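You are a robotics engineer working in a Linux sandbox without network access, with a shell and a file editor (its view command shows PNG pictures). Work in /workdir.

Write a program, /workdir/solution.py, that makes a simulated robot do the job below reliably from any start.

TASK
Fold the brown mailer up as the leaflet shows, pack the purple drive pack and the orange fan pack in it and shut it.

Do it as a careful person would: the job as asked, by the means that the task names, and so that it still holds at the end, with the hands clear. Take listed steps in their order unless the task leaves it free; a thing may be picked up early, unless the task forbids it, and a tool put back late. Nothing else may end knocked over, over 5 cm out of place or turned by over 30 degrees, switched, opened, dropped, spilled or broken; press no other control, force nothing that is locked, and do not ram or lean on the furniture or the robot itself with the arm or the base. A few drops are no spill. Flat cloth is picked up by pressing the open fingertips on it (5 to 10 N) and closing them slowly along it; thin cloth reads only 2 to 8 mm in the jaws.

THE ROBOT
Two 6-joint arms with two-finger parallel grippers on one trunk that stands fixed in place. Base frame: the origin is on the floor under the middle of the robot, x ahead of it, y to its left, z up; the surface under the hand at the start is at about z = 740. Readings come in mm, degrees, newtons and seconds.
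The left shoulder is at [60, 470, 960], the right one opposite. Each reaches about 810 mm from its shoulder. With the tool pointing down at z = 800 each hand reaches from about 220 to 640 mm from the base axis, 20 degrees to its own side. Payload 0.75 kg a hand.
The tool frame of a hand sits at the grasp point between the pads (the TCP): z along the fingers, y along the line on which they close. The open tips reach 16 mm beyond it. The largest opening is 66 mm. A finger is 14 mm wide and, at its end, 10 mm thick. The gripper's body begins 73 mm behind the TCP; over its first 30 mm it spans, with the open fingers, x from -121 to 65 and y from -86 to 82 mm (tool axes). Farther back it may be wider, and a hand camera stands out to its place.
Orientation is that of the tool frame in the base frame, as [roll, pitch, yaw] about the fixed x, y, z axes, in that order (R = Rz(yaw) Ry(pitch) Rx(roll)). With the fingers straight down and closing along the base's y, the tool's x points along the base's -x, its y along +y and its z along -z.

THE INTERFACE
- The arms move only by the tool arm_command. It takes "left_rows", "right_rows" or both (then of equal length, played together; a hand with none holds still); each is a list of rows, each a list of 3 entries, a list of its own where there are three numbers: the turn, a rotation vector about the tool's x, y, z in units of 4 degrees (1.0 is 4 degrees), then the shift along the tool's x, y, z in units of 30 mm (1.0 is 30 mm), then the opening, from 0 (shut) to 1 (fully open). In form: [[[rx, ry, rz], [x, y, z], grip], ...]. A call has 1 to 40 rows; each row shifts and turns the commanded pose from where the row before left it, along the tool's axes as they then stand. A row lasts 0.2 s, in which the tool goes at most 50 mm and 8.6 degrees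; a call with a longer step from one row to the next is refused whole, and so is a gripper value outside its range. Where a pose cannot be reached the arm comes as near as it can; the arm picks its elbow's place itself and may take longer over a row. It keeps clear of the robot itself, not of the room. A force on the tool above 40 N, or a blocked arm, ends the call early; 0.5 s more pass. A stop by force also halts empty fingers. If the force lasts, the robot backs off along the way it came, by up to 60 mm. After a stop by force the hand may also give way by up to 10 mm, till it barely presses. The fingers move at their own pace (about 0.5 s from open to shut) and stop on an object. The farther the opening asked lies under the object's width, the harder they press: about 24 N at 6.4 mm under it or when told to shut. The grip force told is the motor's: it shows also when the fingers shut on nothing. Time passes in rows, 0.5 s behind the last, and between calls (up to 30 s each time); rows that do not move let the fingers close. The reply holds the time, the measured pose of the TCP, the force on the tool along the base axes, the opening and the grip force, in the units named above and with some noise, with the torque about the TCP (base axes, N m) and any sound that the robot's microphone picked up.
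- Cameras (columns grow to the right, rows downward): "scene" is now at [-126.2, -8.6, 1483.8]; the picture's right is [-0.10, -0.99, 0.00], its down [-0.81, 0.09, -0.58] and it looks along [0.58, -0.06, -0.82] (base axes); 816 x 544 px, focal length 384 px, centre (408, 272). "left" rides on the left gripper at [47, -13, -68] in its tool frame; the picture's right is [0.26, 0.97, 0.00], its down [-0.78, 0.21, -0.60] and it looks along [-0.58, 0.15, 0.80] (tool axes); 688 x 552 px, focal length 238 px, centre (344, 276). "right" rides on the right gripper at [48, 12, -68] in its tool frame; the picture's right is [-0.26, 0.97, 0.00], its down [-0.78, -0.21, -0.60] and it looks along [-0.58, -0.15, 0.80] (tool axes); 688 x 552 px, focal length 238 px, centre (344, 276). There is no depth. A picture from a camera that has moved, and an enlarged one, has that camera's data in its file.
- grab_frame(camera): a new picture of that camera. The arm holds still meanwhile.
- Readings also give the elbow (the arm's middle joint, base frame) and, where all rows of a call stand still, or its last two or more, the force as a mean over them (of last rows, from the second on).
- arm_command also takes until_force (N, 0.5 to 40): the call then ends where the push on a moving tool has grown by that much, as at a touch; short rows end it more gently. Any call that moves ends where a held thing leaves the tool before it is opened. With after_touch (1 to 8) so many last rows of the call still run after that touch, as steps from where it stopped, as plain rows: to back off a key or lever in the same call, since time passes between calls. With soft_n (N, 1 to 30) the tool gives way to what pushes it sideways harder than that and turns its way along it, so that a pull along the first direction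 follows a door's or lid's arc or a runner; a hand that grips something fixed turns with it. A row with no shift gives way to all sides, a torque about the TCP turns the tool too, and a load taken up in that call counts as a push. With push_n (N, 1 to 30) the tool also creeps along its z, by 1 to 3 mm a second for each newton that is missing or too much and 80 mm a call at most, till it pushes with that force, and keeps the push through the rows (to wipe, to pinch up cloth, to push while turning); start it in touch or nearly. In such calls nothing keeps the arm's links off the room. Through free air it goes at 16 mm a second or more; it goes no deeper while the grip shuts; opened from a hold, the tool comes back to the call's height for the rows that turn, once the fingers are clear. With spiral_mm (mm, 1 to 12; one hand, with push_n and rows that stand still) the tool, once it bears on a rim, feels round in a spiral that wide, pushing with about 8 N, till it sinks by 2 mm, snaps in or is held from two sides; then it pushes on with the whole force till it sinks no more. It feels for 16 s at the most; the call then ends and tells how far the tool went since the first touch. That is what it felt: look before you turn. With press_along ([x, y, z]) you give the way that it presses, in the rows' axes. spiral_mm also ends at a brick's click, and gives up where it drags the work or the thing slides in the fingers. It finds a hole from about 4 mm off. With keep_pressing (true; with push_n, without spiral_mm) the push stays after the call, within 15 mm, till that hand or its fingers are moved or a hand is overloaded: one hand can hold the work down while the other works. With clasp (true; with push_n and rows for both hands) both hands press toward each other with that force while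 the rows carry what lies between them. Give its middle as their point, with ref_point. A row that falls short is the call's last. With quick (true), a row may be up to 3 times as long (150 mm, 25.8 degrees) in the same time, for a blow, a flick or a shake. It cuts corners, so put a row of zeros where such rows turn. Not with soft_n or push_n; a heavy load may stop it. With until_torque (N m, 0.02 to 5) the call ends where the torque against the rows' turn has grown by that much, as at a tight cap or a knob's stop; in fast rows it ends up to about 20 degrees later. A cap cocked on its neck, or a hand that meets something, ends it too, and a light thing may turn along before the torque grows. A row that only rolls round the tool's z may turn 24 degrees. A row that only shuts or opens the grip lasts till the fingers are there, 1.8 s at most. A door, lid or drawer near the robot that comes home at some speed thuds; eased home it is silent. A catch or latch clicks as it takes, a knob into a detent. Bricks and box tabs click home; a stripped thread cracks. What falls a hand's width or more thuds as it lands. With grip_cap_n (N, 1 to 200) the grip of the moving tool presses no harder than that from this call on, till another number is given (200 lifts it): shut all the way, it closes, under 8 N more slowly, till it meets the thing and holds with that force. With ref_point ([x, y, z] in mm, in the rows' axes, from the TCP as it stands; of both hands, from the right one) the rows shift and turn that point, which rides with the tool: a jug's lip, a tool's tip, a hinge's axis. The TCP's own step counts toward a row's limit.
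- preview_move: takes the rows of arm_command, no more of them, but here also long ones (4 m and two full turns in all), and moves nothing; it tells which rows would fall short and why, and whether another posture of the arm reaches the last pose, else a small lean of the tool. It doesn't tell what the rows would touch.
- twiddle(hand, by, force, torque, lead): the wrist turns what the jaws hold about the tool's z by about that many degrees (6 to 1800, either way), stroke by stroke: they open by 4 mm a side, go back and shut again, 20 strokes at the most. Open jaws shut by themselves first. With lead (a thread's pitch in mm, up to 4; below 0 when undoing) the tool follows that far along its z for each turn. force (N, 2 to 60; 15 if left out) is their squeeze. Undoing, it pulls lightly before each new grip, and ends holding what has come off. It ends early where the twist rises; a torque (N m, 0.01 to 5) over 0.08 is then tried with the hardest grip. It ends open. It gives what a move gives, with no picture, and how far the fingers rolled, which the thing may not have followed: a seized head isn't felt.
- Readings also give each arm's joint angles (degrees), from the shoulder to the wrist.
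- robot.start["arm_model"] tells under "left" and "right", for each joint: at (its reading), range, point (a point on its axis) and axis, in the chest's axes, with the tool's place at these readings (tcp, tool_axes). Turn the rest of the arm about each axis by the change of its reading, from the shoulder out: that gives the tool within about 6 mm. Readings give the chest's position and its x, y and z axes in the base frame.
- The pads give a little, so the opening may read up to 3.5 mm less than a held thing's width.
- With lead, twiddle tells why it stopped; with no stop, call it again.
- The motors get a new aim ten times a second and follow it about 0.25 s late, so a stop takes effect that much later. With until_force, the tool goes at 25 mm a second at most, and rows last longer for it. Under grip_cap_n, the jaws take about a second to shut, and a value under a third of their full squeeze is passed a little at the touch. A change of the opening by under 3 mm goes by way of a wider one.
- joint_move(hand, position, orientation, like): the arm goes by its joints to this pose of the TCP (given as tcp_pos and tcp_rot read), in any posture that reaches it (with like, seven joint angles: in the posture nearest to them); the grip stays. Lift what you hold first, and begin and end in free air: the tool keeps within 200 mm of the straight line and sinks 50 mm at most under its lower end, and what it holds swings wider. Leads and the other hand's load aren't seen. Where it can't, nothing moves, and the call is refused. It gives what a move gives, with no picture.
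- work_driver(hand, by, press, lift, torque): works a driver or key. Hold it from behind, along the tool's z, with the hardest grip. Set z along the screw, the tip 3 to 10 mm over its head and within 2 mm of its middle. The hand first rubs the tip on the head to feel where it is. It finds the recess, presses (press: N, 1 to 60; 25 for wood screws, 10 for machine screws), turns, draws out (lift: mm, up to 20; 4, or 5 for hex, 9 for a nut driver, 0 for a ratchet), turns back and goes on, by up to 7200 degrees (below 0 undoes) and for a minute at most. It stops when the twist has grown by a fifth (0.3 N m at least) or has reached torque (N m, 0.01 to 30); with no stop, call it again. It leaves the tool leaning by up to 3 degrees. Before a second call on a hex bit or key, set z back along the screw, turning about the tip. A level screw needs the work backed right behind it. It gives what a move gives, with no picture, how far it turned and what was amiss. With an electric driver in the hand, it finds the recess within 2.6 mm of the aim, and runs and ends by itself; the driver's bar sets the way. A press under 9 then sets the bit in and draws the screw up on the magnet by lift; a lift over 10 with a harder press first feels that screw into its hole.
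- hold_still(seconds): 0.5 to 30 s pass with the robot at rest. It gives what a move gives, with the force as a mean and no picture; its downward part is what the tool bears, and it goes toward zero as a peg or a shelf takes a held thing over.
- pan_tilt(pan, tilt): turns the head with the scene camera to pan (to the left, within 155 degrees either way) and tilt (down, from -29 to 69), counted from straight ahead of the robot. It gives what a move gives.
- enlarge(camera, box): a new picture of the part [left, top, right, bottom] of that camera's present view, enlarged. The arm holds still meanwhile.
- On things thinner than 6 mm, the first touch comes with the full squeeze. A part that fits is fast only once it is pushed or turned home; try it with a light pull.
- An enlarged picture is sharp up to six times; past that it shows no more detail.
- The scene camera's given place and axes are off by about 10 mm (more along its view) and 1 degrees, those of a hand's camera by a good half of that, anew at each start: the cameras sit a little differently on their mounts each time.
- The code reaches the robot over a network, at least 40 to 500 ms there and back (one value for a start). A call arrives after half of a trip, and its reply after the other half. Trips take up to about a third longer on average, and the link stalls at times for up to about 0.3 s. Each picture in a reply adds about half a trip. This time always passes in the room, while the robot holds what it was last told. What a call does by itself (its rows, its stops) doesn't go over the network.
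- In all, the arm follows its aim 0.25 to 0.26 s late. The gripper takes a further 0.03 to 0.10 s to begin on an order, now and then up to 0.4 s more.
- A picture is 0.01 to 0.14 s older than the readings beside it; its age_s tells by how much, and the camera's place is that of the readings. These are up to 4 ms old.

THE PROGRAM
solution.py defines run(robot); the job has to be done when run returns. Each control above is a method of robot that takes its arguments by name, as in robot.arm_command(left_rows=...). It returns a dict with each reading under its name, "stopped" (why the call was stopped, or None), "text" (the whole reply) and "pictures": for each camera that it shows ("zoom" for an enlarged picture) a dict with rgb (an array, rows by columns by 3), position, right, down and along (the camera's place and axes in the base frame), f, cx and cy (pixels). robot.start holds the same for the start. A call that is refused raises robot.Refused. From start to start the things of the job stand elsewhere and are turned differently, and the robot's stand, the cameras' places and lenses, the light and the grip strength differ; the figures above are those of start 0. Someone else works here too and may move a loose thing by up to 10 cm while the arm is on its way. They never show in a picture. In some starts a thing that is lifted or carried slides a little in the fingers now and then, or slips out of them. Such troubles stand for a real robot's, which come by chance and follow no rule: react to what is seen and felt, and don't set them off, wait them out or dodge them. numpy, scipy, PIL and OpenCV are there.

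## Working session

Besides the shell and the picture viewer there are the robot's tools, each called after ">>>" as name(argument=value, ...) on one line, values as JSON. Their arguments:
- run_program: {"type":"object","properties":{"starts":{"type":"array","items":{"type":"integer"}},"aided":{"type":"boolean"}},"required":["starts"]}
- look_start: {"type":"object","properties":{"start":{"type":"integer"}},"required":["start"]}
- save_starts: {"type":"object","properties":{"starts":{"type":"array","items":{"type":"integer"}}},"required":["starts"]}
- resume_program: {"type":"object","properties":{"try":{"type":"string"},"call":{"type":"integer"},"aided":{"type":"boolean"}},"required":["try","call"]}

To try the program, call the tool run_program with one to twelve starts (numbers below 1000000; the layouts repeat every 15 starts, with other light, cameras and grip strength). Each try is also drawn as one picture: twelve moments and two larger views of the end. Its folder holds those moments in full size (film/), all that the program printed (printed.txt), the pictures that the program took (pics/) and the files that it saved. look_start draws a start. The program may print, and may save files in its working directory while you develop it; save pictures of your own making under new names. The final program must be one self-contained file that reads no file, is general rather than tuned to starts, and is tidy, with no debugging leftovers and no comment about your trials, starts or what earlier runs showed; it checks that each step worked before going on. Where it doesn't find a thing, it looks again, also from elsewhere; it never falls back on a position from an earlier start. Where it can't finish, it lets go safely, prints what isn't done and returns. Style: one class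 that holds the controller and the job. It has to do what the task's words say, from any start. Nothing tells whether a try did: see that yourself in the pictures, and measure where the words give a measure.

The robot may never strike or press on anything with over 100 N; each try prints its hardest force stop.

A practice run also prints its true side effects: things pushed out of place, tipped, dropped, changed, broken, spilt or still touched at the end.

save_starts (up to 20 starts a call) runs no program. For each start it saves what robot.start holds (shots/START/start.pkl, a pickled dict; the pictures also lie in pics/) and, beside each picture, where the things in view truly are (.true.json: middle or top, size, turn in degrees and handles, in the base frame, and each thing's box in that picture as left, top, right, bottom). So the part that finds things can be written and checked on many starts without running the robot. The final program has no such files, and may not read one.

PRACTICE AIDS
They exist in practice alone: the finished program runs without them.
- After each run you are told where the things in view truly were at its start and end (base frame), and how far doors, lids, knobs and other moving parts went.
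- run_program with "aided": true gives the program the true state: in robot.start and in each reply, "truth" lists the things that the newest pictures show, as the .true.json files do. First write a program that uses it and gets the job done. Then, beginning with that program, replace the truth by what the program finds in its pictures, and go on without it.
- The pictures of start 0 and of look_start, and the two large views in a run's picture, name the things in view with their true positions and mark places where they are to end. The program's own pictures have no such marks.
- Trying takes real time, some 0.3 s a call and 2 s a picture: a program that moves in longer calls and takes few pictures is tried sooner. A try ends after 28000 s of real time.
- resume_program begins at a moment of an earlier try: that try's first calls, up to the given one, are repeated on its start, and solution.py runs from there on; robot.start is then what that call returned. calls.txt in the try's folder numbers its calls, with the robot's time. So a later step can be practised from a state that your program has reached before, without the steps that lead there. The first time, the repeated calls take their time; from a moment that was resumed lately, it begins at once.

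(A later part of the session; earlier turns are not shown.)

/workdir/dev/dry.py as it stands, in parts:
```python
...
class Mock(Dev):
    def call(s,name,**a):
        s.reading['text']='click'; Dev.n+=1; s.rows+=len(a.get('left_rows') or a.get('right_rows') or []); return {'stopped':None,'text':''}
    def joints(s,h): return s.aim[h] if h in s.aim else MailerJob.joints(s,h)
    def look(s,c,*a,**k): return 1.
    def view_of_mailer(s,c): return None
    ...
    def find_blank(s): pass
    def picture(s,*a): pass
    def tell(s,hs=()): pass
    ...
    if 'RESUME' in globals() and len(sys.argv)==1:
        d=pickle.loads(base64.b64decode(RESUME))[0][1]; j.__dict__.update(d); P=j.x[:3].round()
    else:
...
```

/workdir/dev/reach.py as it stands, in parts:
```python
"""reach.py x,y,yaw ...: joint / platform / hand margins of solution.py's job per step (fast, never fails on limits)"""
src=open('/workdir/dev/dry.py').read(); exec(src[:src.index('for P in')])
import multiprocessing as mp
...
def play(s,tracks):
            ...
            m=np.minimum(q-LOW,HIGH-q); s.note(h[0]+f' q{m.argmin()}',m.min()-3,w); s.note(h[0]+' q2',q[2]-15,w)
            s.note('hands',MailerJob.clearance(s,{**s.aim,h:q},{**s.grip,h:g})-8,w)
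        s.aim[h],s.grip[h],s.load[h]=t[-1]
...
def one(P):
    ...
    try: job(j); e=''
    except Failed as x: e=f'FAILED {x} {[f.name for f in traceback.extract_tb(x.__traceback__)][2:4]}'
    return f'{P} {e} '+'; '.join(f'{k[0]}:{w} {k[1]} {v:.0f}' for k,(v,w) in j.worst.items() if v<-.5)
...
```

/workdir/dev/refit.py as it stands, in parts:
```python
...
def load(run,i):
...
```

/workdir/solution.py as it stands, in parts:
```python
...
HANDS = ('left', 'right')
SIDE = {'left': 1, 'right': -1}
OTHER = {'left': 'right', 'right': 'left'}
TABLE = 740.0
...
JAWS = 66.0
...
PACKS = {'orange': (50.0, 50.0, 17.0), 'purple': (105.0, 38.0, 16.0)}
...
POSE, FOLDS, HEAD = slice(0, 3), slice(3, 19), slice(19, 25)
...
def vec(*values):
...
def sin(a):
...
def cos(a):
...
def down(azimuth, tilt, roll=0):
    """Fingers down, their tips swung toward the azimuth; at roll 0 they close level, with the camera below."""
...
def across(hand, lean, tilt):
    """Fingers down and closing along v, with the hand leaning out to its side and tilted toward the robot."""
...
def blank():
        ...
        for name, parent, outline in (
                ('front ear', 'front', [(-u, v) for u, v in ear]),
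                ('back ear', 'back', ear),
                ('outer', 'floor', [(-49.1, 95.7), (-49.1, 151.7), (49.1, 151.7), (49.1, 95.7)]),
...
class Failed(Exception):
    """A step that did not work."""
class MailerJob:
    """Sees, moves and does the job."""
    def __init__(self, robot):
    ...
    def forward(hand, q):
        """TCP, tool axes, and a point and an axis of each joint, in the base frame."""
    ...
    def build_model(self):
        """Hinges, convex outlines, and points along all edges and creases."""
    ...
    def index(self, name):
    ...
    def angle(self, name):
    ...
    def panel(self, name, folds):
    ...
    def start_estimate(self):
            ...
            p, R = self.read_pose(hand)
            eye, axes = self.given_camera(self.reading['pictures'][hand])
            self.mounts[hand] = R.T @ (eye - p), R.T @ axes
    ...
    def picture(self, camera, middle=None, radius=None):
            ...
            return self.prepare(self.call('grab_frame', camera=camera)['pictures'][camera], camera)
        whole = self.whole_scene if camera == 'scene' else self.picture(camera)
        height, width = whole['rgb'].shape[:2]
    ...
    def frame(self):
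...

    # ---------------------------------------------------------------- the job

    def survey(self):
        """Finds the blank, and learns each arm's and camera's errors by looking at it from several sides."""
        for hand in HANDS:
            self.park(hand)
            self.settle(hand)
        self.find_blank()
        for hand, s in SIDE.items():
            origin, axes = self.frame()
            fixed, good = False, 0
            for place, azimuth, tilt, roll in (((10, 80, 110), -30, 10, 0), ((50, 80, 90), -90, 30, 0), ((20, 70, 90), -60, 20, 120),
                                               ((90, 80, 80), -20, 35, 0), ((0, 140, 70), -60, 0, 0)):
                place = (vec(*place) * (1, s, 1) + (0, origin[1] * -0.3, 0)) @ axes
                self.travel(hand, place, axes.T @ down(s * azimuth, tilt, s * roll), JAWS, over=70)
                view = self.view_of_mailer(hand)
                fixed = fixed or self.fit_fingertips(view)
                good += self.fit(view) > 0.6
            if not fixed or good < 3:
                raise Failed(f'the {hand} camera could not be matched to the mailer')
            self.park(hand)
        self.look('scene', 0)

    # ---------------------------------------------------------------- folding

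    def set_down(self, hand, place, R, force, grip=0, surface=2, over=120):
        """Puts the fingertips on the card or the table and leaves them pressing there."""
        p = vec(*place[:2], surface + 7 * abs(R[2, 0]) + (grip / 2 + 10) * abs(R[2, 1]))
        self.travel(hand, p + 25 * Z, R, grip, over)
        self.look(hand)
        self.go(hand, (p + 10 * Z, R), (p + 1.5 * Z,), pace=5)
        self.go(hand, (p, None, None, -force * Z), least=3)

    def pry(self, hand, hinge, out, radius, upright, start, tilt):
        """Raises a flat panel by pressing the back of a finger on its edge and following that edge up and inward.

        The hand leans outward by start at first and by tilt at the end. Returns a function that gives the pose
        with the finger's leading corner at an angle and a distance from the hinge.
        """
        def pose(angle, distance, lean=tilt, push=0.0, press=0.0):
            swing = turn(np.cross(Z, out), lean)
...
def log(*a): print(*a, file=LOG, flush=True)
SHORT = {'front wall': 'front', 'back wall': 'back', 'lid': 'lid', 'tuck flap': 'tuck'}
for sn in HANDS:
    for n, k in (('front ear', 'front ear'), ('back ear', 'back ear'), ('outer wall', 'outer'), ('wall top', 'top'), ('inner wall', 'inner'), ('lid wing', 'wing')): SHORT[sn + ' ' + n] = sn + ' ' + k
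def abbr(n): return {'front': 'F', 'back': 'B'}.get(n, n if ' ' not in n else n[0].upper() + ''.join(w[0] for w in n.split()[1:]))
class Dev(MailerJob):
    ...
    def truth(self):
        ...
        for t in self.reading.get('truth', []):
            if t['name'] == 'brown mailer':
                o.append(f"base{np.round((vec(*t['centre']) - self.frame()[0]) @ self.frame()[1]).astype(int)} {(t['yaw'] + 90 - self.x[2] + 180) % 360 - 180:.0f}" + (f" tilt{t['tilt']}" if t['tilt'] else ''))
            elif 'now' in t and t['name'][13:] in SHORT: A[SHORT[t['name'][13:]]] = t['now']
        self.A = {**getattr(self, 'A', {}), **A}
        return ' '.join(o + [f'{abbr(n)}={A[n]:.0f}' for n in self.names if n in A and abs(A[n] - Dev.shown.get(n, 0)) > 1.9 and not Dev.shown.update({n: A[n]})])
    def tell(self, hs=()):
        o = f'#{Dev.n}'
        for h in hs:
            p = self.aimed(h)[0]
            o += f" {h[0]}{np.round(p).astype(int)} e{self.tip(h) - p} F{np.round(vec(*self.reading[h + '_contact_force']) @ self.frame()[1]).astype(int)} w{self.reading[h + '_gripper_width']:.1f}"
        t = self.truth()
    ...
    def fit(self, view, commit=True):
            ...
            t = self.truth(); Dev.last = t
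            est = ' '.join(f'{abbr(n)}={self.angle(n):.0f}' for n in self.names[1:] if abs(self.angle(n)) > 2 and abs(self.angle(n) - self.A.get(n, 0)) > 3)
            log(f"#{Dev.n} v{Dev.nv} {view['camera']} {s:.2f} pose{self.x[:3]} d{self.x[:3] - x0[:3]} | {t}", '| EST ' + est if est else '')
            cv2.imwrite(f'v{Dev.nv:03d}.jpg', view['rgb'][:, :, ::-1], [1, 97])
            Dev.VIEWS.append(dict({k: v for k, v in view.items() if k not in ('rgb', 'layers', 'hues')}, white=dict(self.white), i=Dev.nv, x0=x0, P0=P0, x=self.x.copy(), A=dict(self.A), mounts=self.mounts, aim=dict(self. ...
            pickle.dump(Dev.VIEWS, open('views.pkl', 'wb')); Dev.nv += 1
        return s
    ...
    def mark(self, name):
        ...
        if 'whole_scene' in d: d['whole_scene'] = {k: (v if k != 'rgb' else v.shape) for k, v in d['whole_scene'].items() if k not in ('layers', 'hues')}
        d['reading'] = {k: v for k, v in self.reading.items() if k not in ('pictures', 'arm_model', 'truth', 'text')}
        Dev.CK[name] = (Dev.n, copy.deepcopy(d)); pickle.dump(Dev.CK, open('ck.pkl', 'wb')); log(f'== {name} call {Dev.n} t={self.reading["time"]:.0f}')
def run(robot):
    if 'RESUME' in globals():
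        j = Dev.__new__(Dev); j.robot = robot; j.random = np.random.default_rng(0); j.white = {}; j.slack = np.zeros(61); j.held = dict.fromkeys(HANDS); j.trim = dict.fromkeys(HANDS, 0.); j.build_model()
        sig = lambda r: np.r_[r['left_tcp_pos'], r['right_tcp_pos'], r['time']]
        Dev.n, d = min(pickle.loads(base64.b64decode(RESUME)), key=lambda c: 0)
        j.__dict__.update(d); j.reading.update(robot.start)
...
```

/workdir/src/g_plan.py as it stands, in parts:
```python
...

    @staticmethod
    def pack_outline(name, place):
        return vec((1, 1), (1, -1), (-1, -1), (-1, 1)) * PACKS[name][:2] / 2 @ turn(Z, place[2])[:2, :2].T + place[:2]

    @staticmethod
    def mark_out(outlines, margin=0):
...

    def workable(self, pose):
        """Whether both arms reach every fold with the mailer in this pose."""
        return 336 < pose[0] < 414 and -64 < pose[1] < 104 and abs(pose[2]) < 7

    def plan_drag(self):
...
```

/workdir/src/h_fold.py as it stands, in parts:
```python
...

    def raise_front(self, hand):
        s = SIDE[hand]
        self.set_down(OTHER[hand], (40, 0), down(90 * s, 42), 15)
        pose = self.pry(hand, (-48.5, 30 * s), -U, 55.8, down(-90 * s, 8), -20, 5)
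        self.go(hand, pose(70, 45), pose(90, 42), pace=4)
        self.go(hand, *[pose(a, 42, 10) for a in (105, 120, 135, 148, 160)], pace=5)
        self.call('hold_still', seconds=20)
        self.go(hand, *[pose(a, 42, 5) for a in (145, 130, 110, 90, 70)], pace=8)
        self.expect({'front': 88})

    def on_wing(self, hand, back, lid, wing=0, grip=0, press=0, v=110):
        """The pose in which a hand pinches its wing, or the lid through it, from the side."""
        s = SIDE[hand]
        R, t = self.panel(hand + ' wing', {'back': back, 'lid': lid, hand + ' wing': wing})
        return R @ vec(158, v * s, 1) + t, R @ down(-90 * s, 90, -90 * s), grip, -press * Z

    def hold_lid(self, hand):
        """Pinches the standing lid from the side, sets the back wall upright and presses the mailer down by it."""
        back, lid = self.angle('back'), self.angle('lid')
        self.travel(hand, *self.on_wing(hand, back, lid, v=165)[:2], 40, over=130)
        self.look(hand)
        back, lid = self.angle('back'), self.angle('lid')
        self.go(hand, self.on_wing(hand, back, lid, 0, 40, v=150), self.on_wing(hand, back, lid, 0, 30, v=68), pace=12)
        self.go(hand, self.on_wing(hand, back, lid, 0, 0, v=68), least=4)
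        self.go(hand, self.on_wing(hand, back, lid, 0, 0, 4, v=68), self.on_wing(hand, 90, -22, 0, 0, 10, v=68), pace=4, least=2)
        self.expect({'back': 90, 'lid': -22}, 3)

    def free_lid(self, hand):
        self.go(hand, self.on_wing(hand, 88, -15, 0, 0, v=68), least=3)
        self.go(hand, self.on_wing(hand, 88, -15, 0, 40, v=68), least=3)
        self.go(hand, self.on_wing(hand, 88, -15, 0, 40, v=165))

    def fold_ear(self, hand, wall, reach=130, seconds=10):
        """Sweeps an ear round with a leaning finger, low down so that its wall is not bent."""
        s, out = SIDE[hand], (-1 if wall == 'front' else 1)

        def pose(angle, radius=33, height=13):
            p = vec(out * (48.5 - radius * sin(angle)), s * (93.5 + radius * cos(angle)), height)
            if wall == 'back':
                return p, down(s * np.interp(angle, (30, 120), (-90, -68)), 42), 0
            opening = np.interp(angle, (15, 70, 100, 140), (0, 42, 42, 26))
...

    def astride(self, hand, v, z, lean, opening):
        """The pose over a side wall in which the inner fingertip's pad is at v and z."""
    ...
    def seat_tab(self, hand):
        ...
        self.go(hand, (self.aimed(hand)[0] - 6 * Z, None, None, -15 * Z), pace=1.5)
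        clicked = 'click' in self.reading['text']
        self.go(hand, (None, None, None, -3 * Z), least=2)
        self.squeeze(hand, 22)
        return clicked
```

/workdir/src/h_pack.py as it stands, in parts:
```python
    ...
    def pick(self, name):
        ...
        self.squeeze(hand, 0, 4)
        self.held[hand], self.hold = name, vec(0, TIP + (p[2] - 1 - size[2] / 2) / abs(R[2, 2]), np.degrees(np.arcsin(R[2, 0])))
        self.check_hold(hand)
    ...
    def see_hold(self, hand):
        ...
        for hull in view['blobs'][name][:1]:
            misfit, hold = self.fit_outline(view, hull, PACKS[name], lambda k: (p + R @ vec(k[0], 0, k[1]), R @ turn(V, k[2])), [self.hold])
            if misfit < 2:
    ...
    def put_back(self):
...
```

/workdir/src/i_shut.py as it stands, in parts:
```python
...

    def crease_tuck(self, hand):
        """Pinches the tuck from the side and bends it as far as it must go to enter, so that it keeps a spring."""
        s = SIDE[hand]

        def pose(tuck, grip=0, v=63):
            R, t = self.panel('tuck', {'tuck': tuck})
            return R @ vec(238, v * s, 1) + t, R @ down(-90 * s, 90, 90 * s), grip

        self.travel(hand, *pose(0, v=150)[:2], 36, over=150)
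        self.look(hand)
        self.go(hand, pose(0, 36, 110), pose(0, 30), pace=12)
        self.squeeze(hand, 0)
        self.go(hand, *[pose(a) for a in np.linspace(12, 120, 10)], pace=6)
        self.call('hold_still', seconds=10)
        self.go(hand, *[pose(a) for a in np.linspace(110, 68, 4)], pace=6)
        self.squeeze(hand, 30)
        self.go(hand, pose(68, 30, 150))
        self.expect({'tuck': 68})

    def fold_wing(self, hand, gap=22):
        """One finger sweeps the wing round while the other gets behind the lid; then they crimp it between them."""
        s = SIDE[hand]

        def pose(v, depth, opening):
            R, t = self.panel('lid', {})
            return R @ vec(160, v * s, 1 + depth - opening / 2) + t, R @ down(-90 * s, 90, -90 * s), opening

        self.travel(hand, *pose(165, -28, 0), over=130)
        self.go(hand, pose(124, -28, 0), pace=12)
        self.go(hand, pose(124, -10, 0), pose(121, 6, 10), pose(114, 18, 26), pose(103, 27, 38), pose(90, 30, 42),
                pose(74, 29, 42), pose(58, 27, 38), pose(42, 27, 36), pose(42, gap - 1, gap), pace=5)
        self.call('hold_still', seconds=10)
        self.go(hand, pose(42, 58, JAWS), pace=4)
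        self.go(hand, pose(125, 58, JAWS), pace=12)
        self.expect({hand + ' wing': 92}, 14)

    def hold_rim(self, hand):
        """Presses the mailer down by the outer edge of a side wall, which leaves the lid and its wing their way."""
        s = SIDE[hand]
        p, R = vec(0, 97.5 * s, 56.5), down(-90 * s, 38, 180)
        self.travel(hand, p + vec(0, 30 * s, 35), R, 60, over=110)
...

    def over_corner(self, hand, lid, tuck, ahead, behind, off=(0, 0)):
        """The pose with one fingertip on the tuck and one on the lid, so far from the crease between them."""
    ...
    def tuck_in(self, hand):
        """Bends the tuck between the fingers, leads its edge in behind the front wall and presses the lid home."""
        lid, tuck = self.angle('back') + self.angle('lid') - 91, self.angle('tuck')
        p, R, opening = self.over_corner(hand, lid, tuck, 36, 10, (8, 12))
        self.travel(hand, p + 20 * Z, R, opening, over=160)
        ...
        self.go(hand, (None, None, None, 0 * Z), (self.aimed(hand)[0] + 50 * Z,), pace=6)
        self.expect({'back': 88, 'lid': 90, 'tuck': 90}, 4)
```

```bash
cd /workdir; cp -r src /tmp/src_bak6; python3 - <<'EOF'
import re
f='src/h_fold.py'; s=open(f).read()
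a=s.index('    def raise_front'); b=s.index('    def astride')
new='''    def raise_front(self, hand):
        """Raises the front wall and over-bends it, while the other hand holds the floor down."""
        s = SIDE[hand]
        self.set_down(OTHER[hand], (40, 0), down(90 * s, 42), 15)
        pose = self.pry(hand, (-48.5, 30 * s), -U, 55.8, down(-90 * s, 8), -20, 5)
        self.go(hand, pose(70, 45), pose(90, 42), pace=4)
        self.go(hand, *[pose(a, 42, 10) for a in (105, 120, 135, 148, 160)], pace=5)
        self.call('hold_still', seconds=20)
        self.go(hand, *[pose(a, 42, 5) for a in (145, 130, 110, 90, 70)], pace=8)
        self.expect({'front': 88})
        self.park(hand, 90)
        self.park(OTHER[hand])

    def on_wing(self, hand, back, lid, wing=0, grip=0, press=0, v=110):
        """The pose in which a hand pinches its wing, or the lid through it, from the side."""
        s = SIDE[hand]
        R, t = self.panel(hand + ' wing', {'back': back, 'lid': lid, hand + ' wing': wing})
        return R @ vec(158, v * s, 1) + t, R @ down(-90 * s, 90, -90 * s), grip, -press * Z

    def lift_lid(self, hand):
        """Pries up a wing of the flat lid, pinches it, and swings the lid and the back wall upright by it."""
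        s, other = SIDE[hand], OTHER[hand]
        self.set_down(other, (155, -50 * s), down(55 * s, 44), 15)
        self.expect({'back': 0, 'lid': 0}, 1, 1)
        pose = self.pry(hand, (155, 87.5 * s), s * V, 46.9, down(0, 20), -12, 10)
        self.go(hand, pose(45, 44, 10), (vec(158, 150 * s, 30),), pace=6)
        self.expect({hand + ' wing': 28})
        R = self.on_wing(hand, 0, 0, 45)[1]
        self.go(hand, (vec(158, 140 * s, 32), R, 36))
        self.go(hand, (vec(158, 114 * s, 21), R, 24), self.on_wing(hand, 0, 0, 45, 18), pace=5)
        self.pinch(hand)
        self.expect({hand + ' wing': 45})
        self.set_down(other, (-5, -30 * s), across(other, 20, 12), 15)
        self.go(hand, *[self.on_wing(hand, a, 0, 45 - a / 2) for a in range(10, 91, 10)], pace=8)
        self.expect({'back': 90, 'lid': 0, hand + ' wing': 0})
        self.pinch(hand)
        self.go(hand, self.on_wing(hand, 90, 0, 0, 0, 5), least=2)
        self.park(other)

    def take_lid(self, hand, v):
        """Pinches the standing lid from the side, so far from its middle."""
        self.travel(hand, *self.on_wing(hand, self.angle('back'), self.angle('lid'), v=165)[:2], 40, over=130)
        self.look(hand)
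        back, lid = self.angle('back'), self.angle('lid')
        self.go(hand, self.on_wing(hand, back, lid, 0, 40, v=150), self.on_wing(hand, back, lid, 0, 30, v=v), pace=12)
        self.pinch(hand)
        self.go(hand, (None, None, None, -4 * Z), least=2)

    def leave_lid(self, hand, v):
        self.go(hand, self.on_wing(hand, 88, -17, 0, 0, v=v), least=3)
        self.squeeze(hand, 40)
        self.go(hand, self.on_wing(hand, 88, -17, 0, 40, v=165))
        self.expect({'back': 85, 'lid': -17}, 4)

    def raise_back(self, hand):
        """Raises the back wall by the lid's wing, and over-bends it by pressing down on it."""
        if self.angle('back') < 45:
            self.lift_lid(hand)
        else:
            self.take_lid(hand, 110)
        self.go(hand, *[self.on_wing(hand, 90 + a, -0.8 * a, -0.38 * a, 0, 5 - a / 20) for a in range(10, 61, 10)], pace=5)
        self.call('hold_still', seconds=20)
        self.go(hand, *[self.on_wing(hand, *folds) for folds in ((135, -36, -14), (115, -28, -7), (100, -22))], pace=8)
        self.leave_lid(hand, 110)
        self.expect({hand + ' wing': 0})
        self.doubt(POSE, (4, 4, 2))

    def hold(self, hand):
        """Has a hand press the mailer down: by the standing lid, or, once its wing is folded, by a side wall's rim."""
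        if self.holder == hand:
            return
        self.free_holder()
        s = SIDE[hand]
        if self.angle(hand + ' wing') < 45:
            self.take_lid(hand, 68)
            self.go(hand, self.on_wing(hand, 90, -22, 0, 0, 10, v=68), pace=4, least=2)
            self.expect({'back': 88, 'lid': -20}, 3, 1)
            self.doubt(POSE, (3, 3, 1))
        else:
            p, R = vec(0, 97.5 * s, 56.5), down(-90 * s, 38, 180)
            self.travel(hand, p + vec(0, 30 * s, 35), R, 60, over=110)
            self.look(hand)
            self.go(hand, (p + 12 * Z,), (p + 2 * Z,), pace=6)
            self.go(hand, (p, None, None, -15 * Z - 3 * s * V), least=5)
        self.holder = hand

    def free_holder(self):
        hand, self.holder = self.holder, None
        if hand:
            if self.grip[hand] == 0:
                self.leave_lid(hand, 68)
            self.park(hand)

    def fold_ear(self, hand, wall):
        """Sweeps an ear round with a leaning finger, low down so that its wall is not bent."""
        s, out, name = SIDE[hand], (-1 if wall == 'front' else 1), f'{hand} {wall} ear'
        reach = 142 + 6 * out + 10 * (self.angle(name) > 30)

        def pose(angle, radius=33, height=13):
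            p = vec(out * (48.5 - radius * sin(angle)), s * (93.5 + radius * cos(angle)), height)
            if wall == 'back':
                return p, down(s * np.interp(angle, (30, 120), (-90, -68)), 42), 0
            opening = np.interp(angle, (15, 70, 100, 140), (0, 42, 42, 26))
            return p - U * (opening / 2 + min(opening, 5)), down(-90 * s, 42), opening

        self.hold(OTHER[hand])
        p, R, _ = pose(-40, 42)
        self.travel(hand, p + vec(0, 35 * s, 45), R, 0, over=100)
        self.look(hand)
        self.go(hand, (p,), pace=10)
        self.go(hand, *[pose(a) for a in np.linspace(-20, reach, 11)], pace=5)
        self.call('hold_still', seconds=10)
        self.go(hand, *[pose(a) for a in np.linspace(reach, 50, 6)], pose(45, 45, 25), pose(30, 70, 60), pace=8)
        self.expect({name: 85}, 10)

'''
s=s[:a]+new+s[b:]
s=s.replace('''        s = SIDE[hand]
        self.pry(hand, (0, 156.4 * s), s * V, 55.9, down(0, 8, 180), -15, 5)
        self.steps(hand, (170, 62, 10, 0), (145, 79, 15, 0), (115, 88, 20, 0), (100, 88, 20, 0))
        self.steps(hand, (140, 95, 20, 0), (210, 85, 20, 0), (210, 25, 20, 0), pace=12)
''','''        s = SIDE[hand]
        if self.angle(hand + ' outer') < 20:
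            self.pry(hand, (0, 156.4 * s), s * V, 55.9, down(0, 8, 180), -15, 5)
            self.steps(hand, (170, 62, 10, 0), (145, 79, 15, 0), (115, 88, 20, 0), (100, 88, 20, 0))
            self.steps(hand, (140, 95, 20, 0), (210, 85, 20, 0), pace=12)
        else:
            self.travel(hand, *self.astride(hand, 210, 85, 20, 0))
            self.look(hand)
        self.steps(hand, (210, 25, 20, 0), pace=12)
''')
s=s.replace('''        clicked = 'click' in self.reading['text']
        self.go(hand, (None, None, None, -3 * Z), least=2)
        self.squeeze(hand, 22)
        return clicked
''','''        self.go(hand, (None, None, None, -3 * Z), least=2)
        self.squeeze(hand, 22)
        self.go(hand, (None, None, None, 0 * Z), self.astride(hand, 83, 100, 0, 22), pace=8)

    def fold_side(self, hand):
        """Stands a side wall up, rolls its inner half over the ears and latches it in the floor."""
        walls = [f'{hand} {name}' for name in ('outer', 'top', 'inner')]
        self.hold(OTHER[hand])
        self.raise_side(hand)
        self.expect(dict(zip(walls, (52, 56, 27))), 20)
        clicks = self.clicks
        self.roll_side(hand)
        self.seat_tab(hand)
        if self.clicks > clicks:
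            self.expect(dict.fromkeys(walls + [hand + ' front ear', hand + ' back ear'], 90), 0.5, 0)
        else:
            self.expect(dict(zip(walls, (70, 70, 60))), 20)
''')
open(f,'w').write(s)

f='src/i_shut.py'; s=open(f).read()
a=s.index('    def crease_tuck'); b=s.index('    def over_corner')
new='''    def crease_tuck(self, hand):
        """Pinches the tuck from the side and bends it as far as it must go to enter, so that it keeps a spring."""
        s = SIDE[hand]

        def pose(lid, tuck, grip=0, v=63):
            R, t = self.panel('tuck', {'lid': lid, 'tuck': tuck})
            return R @ vec(238, v * s, 1) + t, R @ down(-90 * s, 90, 90 * s), grip

        self.hold(OTHER[hand])
        self.travel(hand, *pose(self.angle('lid'), self.angle('tuck'), v=150)[:2], 36, over=150)
        self.look(hand)
        lid, tuck = self.angle('lid'), self.angle('tuck')
        self.go(hand, pose(lid, tuck, 36, 110), pose(lid, tuck, 30), pace=12)
        self.pinch(hand)
        raised, rest = min(lid, -5), min(lid, 25)
        self.go(hand, *[pose(*folds) for folds in np.linspace((lid, tuck), (raised, 120), 11)], pace=6)
        self.call('hold_still', seconds=10)
        self.go(hand, *[pose(*folds) for folds in np.linspace((raised, 120), (rest, 68), 5)], pace=6)
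        self.squeeze(hand, 30)
        self.go(hand, pose(rest, 68, 30, 150))
        self.expect({'lid': rest, 'tuck': 68}, (3 + (lid - raised) / 5, 8))

    def fold_wing(self, hand):
        """One finger sweeps the wing round while the other gets behind the lid; then they crimp it between them."""
        s, gap = SIDE[hand], 18 if self.angle(hand + ' wing') > 60 else 22

        def pose(v, depth, opening):
            R, t = self.panel('lid', {})
            return R @ vec(160, v * s, 1 + depth - opening / 2) + t, R @ down(-90 * s, 90, -90 * s), opening

        self.hold(OTHER[hand])
        self.travel(hand, *pose(165, -28, 0), over=130)
        self.look(hand)
        self.go(hand, pose(165, -28, 0), pose(124, -28, 0), pace=12)
        self.go(hand, pose(124, -10, 0), pose(121, 6, 10), pose(114, 18, 26), pose(103, 27, 38), pose(90, 30, 42),
                pose(74, 29, 42), pose(58, 27, 38), pose(42, 27, 36), pose(42, gap - 1, gap), pace=5)
        self.call('hold_still', seconds=10)
        self.go(hand, pose(42, 58, JAWS), pace=4)
        self.go(hand, pose(125, 58, JAWS), pace=12)
        self.expect({hand + ' wing': 93})

    def lid_angle(self):
        """How far the lid has come down from upright."""
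        return self.angle('back') + self.angle('lid') - 90

    def lower_lid(self, hand):
        """Hooks the lid from behind and draws it down till its wings are between the side walls."""
        s, lid = SIDE[hand], self.lid_angle()

        def pose(lid, off=0):
            R, t = self.panel('lid', {'back': 90, 'lid': lid})
            return R @ vec(186, 10 * s, 0) + t + (10 + off) * U, down(-90 * s, 36), 0

        self.hold(OTHER[hand])
        p, R, _ = pose(lid, 28)
        self.travel(hand, p + 30 * Z, R, 0, over=190)
        self.go(hand, (p,), pose(lid + 10, 10), pace=10)
        self.go(hand, *[pose(a) for a in np.linspace(max(lid + 10, 10), 64, 7)], pace=5)
        self.call('hold_still', seconds=10)
        self.go(hand, pose(50), pose(36), pose(20, 20), pace=10)
        self.expect({'back': 90, 'lid': 36, 'tuck': self.angle('tuck')}, (3, 8, 5))

'''
s=s[:a]+new+s[b:]
s=s.replace('''        lid, tuck = self.angle('back') + self.angle('lid') - 91, self.angle('tuck')
''','''        self.hold(OTHER[hand])
        lid, tuck = self.lid_angle() - 1, self.angle('tuck')
''')
s=s.replace('''        self.expect({'back': 88, 'lid': 90, 'tuck': 90}, 4)
''','''        self.expect({'back': 88, 'lid': 90, 'tuck': 90}, 4)
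        self.park(hand)
        self.free_holder()
''')
open(f,'w').write(s)

open('src/j_work.py','w').write('''
    # ---------------------------------------------------------------- the job

    def attempt(self, step, hand, *arguments):
        """Does a step once, and leaves the head camera a free view whether it worked or not."""
        try:
            step(hand, *arguments)
            self.park(hand)
        except Failed:
            self.let_go()

    def fold(self, goals, step, hand, *arguments):
        """Repeats a step until the head camera shows each of its folds within its range."""
        for _ in range(4):
            if not self.workable(self.x, 12) and not any(map(self.stowed, PACKS)):
                self.free_holder()
                self.lay_out()
            self.attempt(step, hand, *arguments)
            self.gauge(*goals)
            if all(low <= self.angle(name) <= high for name, (low, high) in goals.items()):
                return
        raise Failed(', '.join(f'the {name} fold stands at {self.angle(name):.0f} degrees' for name in goals))

    def hands(self):
        """The hand on whose side the mailer lies, and the other one."""
        return HANDS if self.x[1] > 0 else HANDS[::-1]

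    def get_ready(self):
        self.survey()
        self.lay_out()

    def raise_walls(self):
        self.fold({'front': (74, 105)}, self.raise_front, self.hands()[1])
        self.fold({'back': (72, 105), 'lid': (-45, 10)}, self.raise_back, self.hands()[0])

    def fold_ears(self):
        for hand in HANDS[::-1]:
            for wall in ('front', 'back'):
                self.fold({f'{hand} {wall} ear': (68, 120)}, self.fold_ear, hand, wall)

    def fold_sides(self):
        for hand in HANDS:
            self.fold({hand + ' outer': (84, 96), hand + ' top': (75, 105), hand + ' inner': (75, 105)}, self.fold_side, hand)
        self.free_holder()
        self.gauge()

    def put_packs_in(self):
        for name in PACKS:
            self.pack(name)

    def fold_flaps(self):
        near, far = self.hands()
        self.fold({'tuck': (55, 100)}, self.crease_tuck, far)
        self.fold({far + ' wing': (84, 110)}, self.fold_wing, far)
        self.fold({near + ' wing': (84, 110)}, self.fold_wing, near)

    def shut(self):
        hand = OTHER[self.holder] if self.holder else self.hands()[0]
        for _ in range(9):
            if self.angle('tuck') < 55 or self.lid_angle() > 48:
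                self.attempt(self.crease_tuck, hand)
            elif self.lid_angle() < 22:
                self.attempt(self.lower_lid, hand)
            else:
                self.attempt(self.tuck_in, hand)
            self.gauge('lid', 'tuck')
            if self.holder is None and self.lid_angle() > 80:
                return
        raise Failed('the lid does not stay shut')

    def work(self):
        stages = {'laying out the blank': self.get_ready, 'raising the front and back walls': self.raise_walls,
                  'folding in the ears': self.fold_ears, 'latching the side walls': self.fold_sides,
                  'packing': self.put_packs_in, 'folding the wings and the tuck': self.fold_flaps, 'shutting the lid': self.shut}
        for k, stage in enumerate(stages.values()):
            try:
                stage()
            except Failed as failure:
                self.let_go()
                self.put_back()
                print(f'Not done: {"; ".join(list(stages)[k:])}. Stopped because {failure}.')
                return
        print('The mailer is folded, packed and shut.')
''')
open('src/z_run.py','w').write('''

def run(robot):
    MailerJob(robot).work()
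''')
f='src/g_plan.py'; s=open(f).read()
s=s.replace('''    def workable(self, pose):
        """Whether both arms reach every fold with the mailer in this pose."""
        return 336 < pose[0] < 414 and -64 < pose[1] < 104 and abs(pose[2]) < 7
''','''    @staticmethod
    def workable(pose, leeway=0):
        """Whether both arms reach every fold with the mailer in this pose."""
        return abs(pose[0] - 375) < 39 + leeway / 2 and abs(pose[1] - 20) < 84 + leeway and abs(pose[2]) < 7 + leeway / 3
''')
open(f,'w').write(s)
EOF
cat > dev/harness.py <<'EOF'


# ======================================================================== dev harness
import pickle, copy, base64, traceback, time
np.set_printoptions(precision=1, suppress=True, linewidth=160)
LOG = open('log.txt', 'w')
def log(*a): print(*a, file=LOG, flush=True)
SHORT = {'front wall': 'front', 'back wall': 'back', 'lid': 'lid', 'tuck flap': 'tuck'}
for sn in HANDS:
    for n, k in (('front ear', 'front ear'), ('back ear', 'back ear'), ('outer wall', 'outer'), ('wall top', 'top'), ('inner wall', 'inner'), ('lid wing', 'wing')): SHORT[sn + ' ' + n] = sn + ' ' + k
def abbr(n): return {'front': 'F', 'back': 'B'}.get(n, n if ' ' not in n else n[0].upper() + ''.join(w[0] for w in n.split()[1:]))
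def _failed(self, *a): Exception.__init__(self, *a); log('   !! Failed:', Dev.n, *a)
Failed.__init__ = _failed
class Dev(MailerJob):
    shown = {}; n = 0; CK = {}; verbose = True; T = {}; last = None; nv = 0; VIEWS = []; A = {}
    def call(self, name, **a):
        Dev.n += 1; r = super().call(name, **a)
        for l in r['text'].split('\n'):
            if any(w in l for w in ('sound', 'heard', 'short', 'click', 'thud')): log('   !!', Dev.n, l[:150])
        if r['stopped']: log('   !! stop', Dev.n, r['stopped'][:150])
        for t in r.get('truth', []):
            o = Dev.T.get(t['name'])
            if o and 'centre' in t and 'now' not in t and 'mailer' not in t['name'] and not any(self.held.values()) and np.linalg.norm(np.subtract(o['centre'], t['centre'])) > 4: log('   !! moved', Dev.n, t['name'], o['centre'], t['centre'])
            Dev.T[t['name']] = t
        return r
    def truth(self):
        o = []; A = {}
        for t in self.reading.get('truth', []):
            if t['name'] == 'brown mailer':
                o.append(f"base{np.round((vec(*t['centre']) - self.frame()[0]) @ self.frame()[1]).astype(int)} {(t['yaw'] + 90 - self.x[2] + 180) % 360 - 180:.0f}" + (f" tilt{t['tilt']}" if t['tilt'] else ''))
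            elif 'now' in t and t['name'][13:] in SHORT: A[SHORT[t['name'][13:]]] = t['now']
        self.A = {**self.A, **A}
        return ' '.join(o + [f'{abbr(n)}={A[n]:.0f}' for n in self.names if n in A and abs(A[n] - Dev.shown.get(n, 0)) > 1.9 and not Dev.shown.update({n: A[n]})])
    def tell(self, hs=()):
        o = f'#{Dev.n}'
        for h in hs:
            p = self.aimed(h)[0]
            o += f" {h[0]}{np.round(p).astype(int)} e{self.tip(h) - p} F{np.round(vec(*self.reading[h + '_contact_force']) @ self.frame()[1]).astype(int)} w{self.reading[h + '_gripper_width']:.1f}"
        t = self.truth()
        if hs or t != Dev.last: log(o, '|', t if t != Dev.last else '')
        Dev.last = t
    def play(self, tracks):
        try: super().play(tracks)
        finally:
            if self.verbose and not getattr(self, 'quiet', 0): self.tell(tracks)
    def squeeze(self, h, *a, **k):
        super().squeeze(h, *a, **k)
        if self.verbose: self.tell([h])
    def travel(self, *a, **k):
        self.quiet = getattr(self, 'quiet', 0) + 1
        try: super().travel(*a, **k)
        finally: self.quiet -= 1
    def clearance(self, *a):
        c = super().clearance(*a)
        if c < 8 and c < getattr(self, 'minc', 99) - 1: self.minc = c; log('   clearance', round(c, 1), 'at', Dev.n)
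        return c
    def support(self, *a):
        self.sup = super().support(*a); return self.sup
    def keep(self, view, **k):
        cv2.imwrite(f'v{Dev.nv:03d}.jpg', view['rgb'][:, :, ::-1], [1, 97])
        Dev.VIEWS.append(dict({k: v for k, v in view.items() if k not in ('rgb', 'layers')}, white=dict(self.white), i=Dev.nv, x=self.x.copy(), A=dict(self.A), mounts=self.mounts, aim=dict(self.aim), grip=dict(self.grip), **k))
        pickle.dump(Dev.VIEWS, open('views.pkl', 'wb')); Dev.nv += 1
    def fit(self, view, least=.5):
        x0, P0 = self.x.copy(), self.P.copy(); self.sup = np.zeros((2, 1)); ok = super().fit(view, least); f, n = self.sup.sum(1)
        t = self.truth(); Dev.last = t
        est = ' '.join(f'{abbr(n)}={self.angle(n):.0f}' for n in self.names[1:] if abs(self.angle(n) - self.A.get(n, 0)) > 4)
        log(f"#{Dev.n} v{Dev.nv} {view['camera']} {f / (n + 4):.2f}/{n:.0f}{'' if ok else ' NOFIT'} pose{self.x[:3]} d{self.x[:3] - x0[:3]} | {t}", '| EST ' + est if est else '')
        self.keep(view, x0=x0, P0=P0)
        return ok
    def scan(self, view, name):
        a = self.angle(name); r = super().scan(view, name)
        if r: log(f'   scan {name} {a:.0f} -> {self.angle(name):.0f}')
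        return r
    def pack_truth(self, name):
        return next((t for n, t in Dev.T.items() if n.startswith(name) and 'centre' in t), None)
    def spot(self, view, name):
        r = super().spot(view, name); t = self.pack_truth(name)
        log(f"#{Dev.n} v{Dev.nv} spot {view['camera']} {name} {r}", f"err {r[:2] - t['centre'][:2]} {(r[2] - t['yaw'] + 45) % 90 - 45:.1f} box{self.in_box(vec(*t['centre'][:2]))} z{t['centre'][2] - TABLE} tilt{t['tilt']}" if t and r is not None else '')
        self.keep(view, x0=self.x.copy(), P0=self.P.copy())
        return r
    def see_hold(self, hand):
        h0 = self.hold_.copy() if hasattr(self, 'hold_') else self.seat.copy(); super().see_hold(hand); t = self.pack_truth(self.held[hand])
        p, R = self.forward(hand, self.joints(hand) + self.error(hand))[:2]
        log(f'#{Dev.n} see_hold {h0} -> {self.seat}', f"true {(vec(*t['centre']) - p) @ R} tilt{t['tilt']}" if t else '')
    def plan_drag(self):
        r = super().plan_drag(); log('   plan', self.x[:3], r[len(r) // 2], r[-1], 'edge', self.edge); return r
    def attempt(self, step, *a):
        self.mark('_'.join([step.__name__, *a])); super().attempt(step, *a)
    def pack(self, name): self.mark('pack_' + name); super().pack(name)
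    def lay_out(self): self.mark('lay_out'); super().lay_out()
    def zoom(self, p=(20, 0, 30), r=150):
        o, M = self.frame(); self.picture('scene', o + M @ vec(*p), r); self.tell()
    def see(self, h): self.picture(h); self.tell()
    def wait(self, t): self.call('hold_still', seconds=t); self.tell()
    def cheat(self):
        self.truth()
        for n, a in self.A.items(): self.doubt(self.index(n), 1, a)
    def mark(self, name):
        d = {k: v for k, v in self.__dict__.items() if k in ('x', 'P', 'sent', 'aim', 'load', 'grip', 'white', 'trim', 'held', 'slack', 'mounts', 'A', 'packs', 'whole_scene', 'edge', 'holder', 'clicks', 'things', 'beyond', 'seat')}
        if 'whole_scene' in d: d['whole_scene'] = {k: (v if k != 'rgb' else v.shape) for k, v in d['whole_scene'].items() if k not in ('layers', 'hues')}
        d['reading'] = {k: v for k, v in self.reading.items() if k not in ('pictures', 'arm_model', 'truth', 'text')}
        while name in Dev.CK: name += '+'
        Dev.CK[name] = (Dev.n, copy.deepcopy(d)); pickle.dump(Dev.CK, open('ck.pkl', 'wb')); log(f'== {name} call {Dev.n} t={self.reading["time"]:.0f}')
def run(robot):
    if 'RESUME' in globals():
        import zlib
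        j = Dev.__new__(Dev); j.robot = robot; j.random = np.random.default_rng(0); j.holder = None; j.clicks = 0; j.build_model()
        sig = lambda r: np.r_[r['left_tcp_pos'], r['right_tcp_pos'], r['time']]
        Dev.n, d = pickle.loads(zlib.decompress(base64.b64decode(RESUME)))
        j.__dict__.update(d); j.reading.update(robot.start)
        j.whole_scene['rgb'] = np.zeros(j.whole_scene['rgb'], 'u1')
    else: j = Dev(robot)
    try: job(j); j.mark('end')
    except Failed as e: log('FAILED', e); print('FAILED', e); j.zoom()
    except Exception: log(traceback.format_exc()); print('CRASH')
EOF
sed -i 's/self\.hold\b\([^(]\)/self.seat\1/g; s/self\.hold$/self.seat/' src/h_pack.py; sed -i 's/misfit, hold = /misfit, seat = /; s/self.seat = hold/self.seat = seat/' src/h_pack.py; grep -n "seat\|hold" src/h_pack.py
sed -i "s/h0 = self.hold_.copy() if hasattr(self, 'hold_') else self.seat.copy()/h0 = self.seat.copy()/" dev/harness.py
cat > dev/mk2.sh <<'EOF'
# mk2.sh [RUNDIR MARK] < job   -> dev solution.py
cd /workdir; cat src/[a-y]*.py dev/harness.py > solution.py; cat >> solution.py
if [ -n "$1" ]; then python3 -c "
import pickle,base64,sys,glob,zlib
d=sorted(glob.glob('runs/$1*'))[-1]; c=pickle.load(open(d+'/ck.pkl','rb'))['$2']; print('resume',d,'call',c[0],file=sys.stderr)
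print('RESUME=',repr(base64.b64encode(zlib.compress(pickle.dumps(c))).decode()))" >> solution.py; fi
python3 -c "import ast;ast.parse(open('solution.py').read())"
EOF
python3 - <<'EOF'
f='/workdir/dev/dry.py'; s=open(f).read()
a=s.index('    def look('); b=s.index('    def picture')
s=s[:a]+'''    def look(s,c,*a,**k): pass
    def gauge(s,*a): pass
    def view_of_mailer(s,c): return None
    def fit(s,v,least=0): return True
    def fit_fingertips(s,v): return True
    def find_mailer(s): pass
    def survey(s):
        s.things=np.zeros((len(BENCH_Y),len(BENCH_X)),bool); s.beyond=s.things.copy(); s.edge=200; s.packs={'orange':vec(400,-330,20),'purple':vec(450,360,-30)}
    def find_pack(s,n): return s.packs[n]
    def spot(s,v,n): return s.packs[n]
    def check_hold(s,h): pass
    def see_hold(s,h): pass
    def pinch(s,h): s.go(h,(None,None,0),least=4)
    def lay_out(s): pass
    def stow(s,h):
        n=s.held[h]; MailerJob.stow(s,h); o,M=s.frame(); s.packs[n]=vec(*(o+M@vec(5,STOWED[n],0))[:2],s.x[2]+90)
    def let_go(s): raise RuntimeError([f'{f.name}:{f.lineno}' for f in traceback.extract_tb(sys.exc_info()[2]) if f.filename=='solution.py' and f.name not in('play','move','go')][1:],str(sys.exc_info()[1]),getattr(s,'why',''))
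'''+s[b:]
s=s.replace("s.reading['text']='click'; Dev.n+=1;","s.clicks+=1; Dev.n+=1;")
s=s.replace("d=pickle.loads(base64.b64decode(RESUME))[0][1]","import zlib; d=pickle.loads(zlib.decompress(base64.b64decode(RESUME)))[1]")
s=s.replace("    except Failed as x:","    except RuntimeError as x: e=f'FAILED {x}'\n    except Failed as x:")
open(f,'w').write(s)
f='/workdir/dev/reach.py'; s=open(f).read()
s=s.replace("    except Failed as x:","    except RuntimeError as x: e=f'FAILED {x}'\n    except Failed as x:")
open(f,'w').write(s)
EOF
cat > /tmp/job.py <<'EOF'

def job(j): j.work()
EOF
bash dev/mk2.sh < /tmp/job.py; time python3 dev/dry.py 378,10,0 345,-50,4 | cut -c1-900
```

```text
46:        self.held[hand], self.seat = name, vec(0, TIP + (p[2] - 1 - size[2] / 2) / abs(R[2, 2]), np.degrees(np.arcsin(R[2, 0])))
47:        self.check_hold(hand)
49:        self.check_hold(hand)
52:    def check_hold(self, hand):
58:    def see_hold(self, hand):
60:        self.check_hold(hand)
64:            misfit, seat = self.fit_outline(view, hull, PACKS[name], lambda k: (p + R @ vec(k[0], 0, k[1]), R @ turn(V, k[2])), [self.seat])
66:                self.seat = seat
72:            R = turn(V, -tilt) @ down(yaw, 0) @ turn(V, -self.seat[2])
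73:            p = middle - R @ vec(self.seat[0], 0, self.seat[1] - TIP)
111:        self.see_hold(hand)
The mailer is folded, packed and shut.
(378.0, 10.0, 0.0) 729s  hands -0 [1072, 1469]; r rail/Rw -6 [1176, 1469]; l rail/Lw -6 [1176, 1469]; r rail/lid -6 [1323, 1351]; r rail/Rw -1 [1323, 1351]; l rail/lid -6 [1323, 1351]; r rail/Rw -5 [1413, 1469]; l rail/Lw -5 [1413, 1469]; l rail/tuck -5 [1433, 1469]; l rail/lid -6 [1456, 1469]; l rail/tuck -7 [1456, 1469]; l cube/tuck -7 [1456, 1469]
The mailer is folded, packed and shut.
(345.0, -50.0, 4.0) 728s  hands -0 [1072, 1469]; l wrist -7 [774, 1044]; r rail/Rw -6 [1176, 1469]; l platform -10 [1175, 1469]; l wrist -2 [1176, 1469]; l rail/Lw -6 [1176, 1469]; r wrist -0 [1190, 1202]; r rail/lid -6 [1323, 1351]; r rail/Rw -1 [1323, 1351]; l rail/lid -6 [1323, 1351]; l rail/Lw -5 [1413, 1469]; r rail/Rw -5 [1413, 1469]; r rail/tuck -5 [1433, 1469]; r wrist -1 [1456, 1469]; r rail/lid -6 [1456, 1469]; r rail/tuck -7 [1456, 1469]; r cube/tuck -7 [1456, 1469]solution.py:945: RuntimeWarning: overflow encountered in multiply
  gaps = CELL * (cv2.distanceTransform(1 - mask, cv2.DIST_L2, 3) - cv2.distanceTransform(mask, cv2.DIST_L2, 3))

real	1m5.899s
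user	0m57.681s
sys	0m7.077s
```

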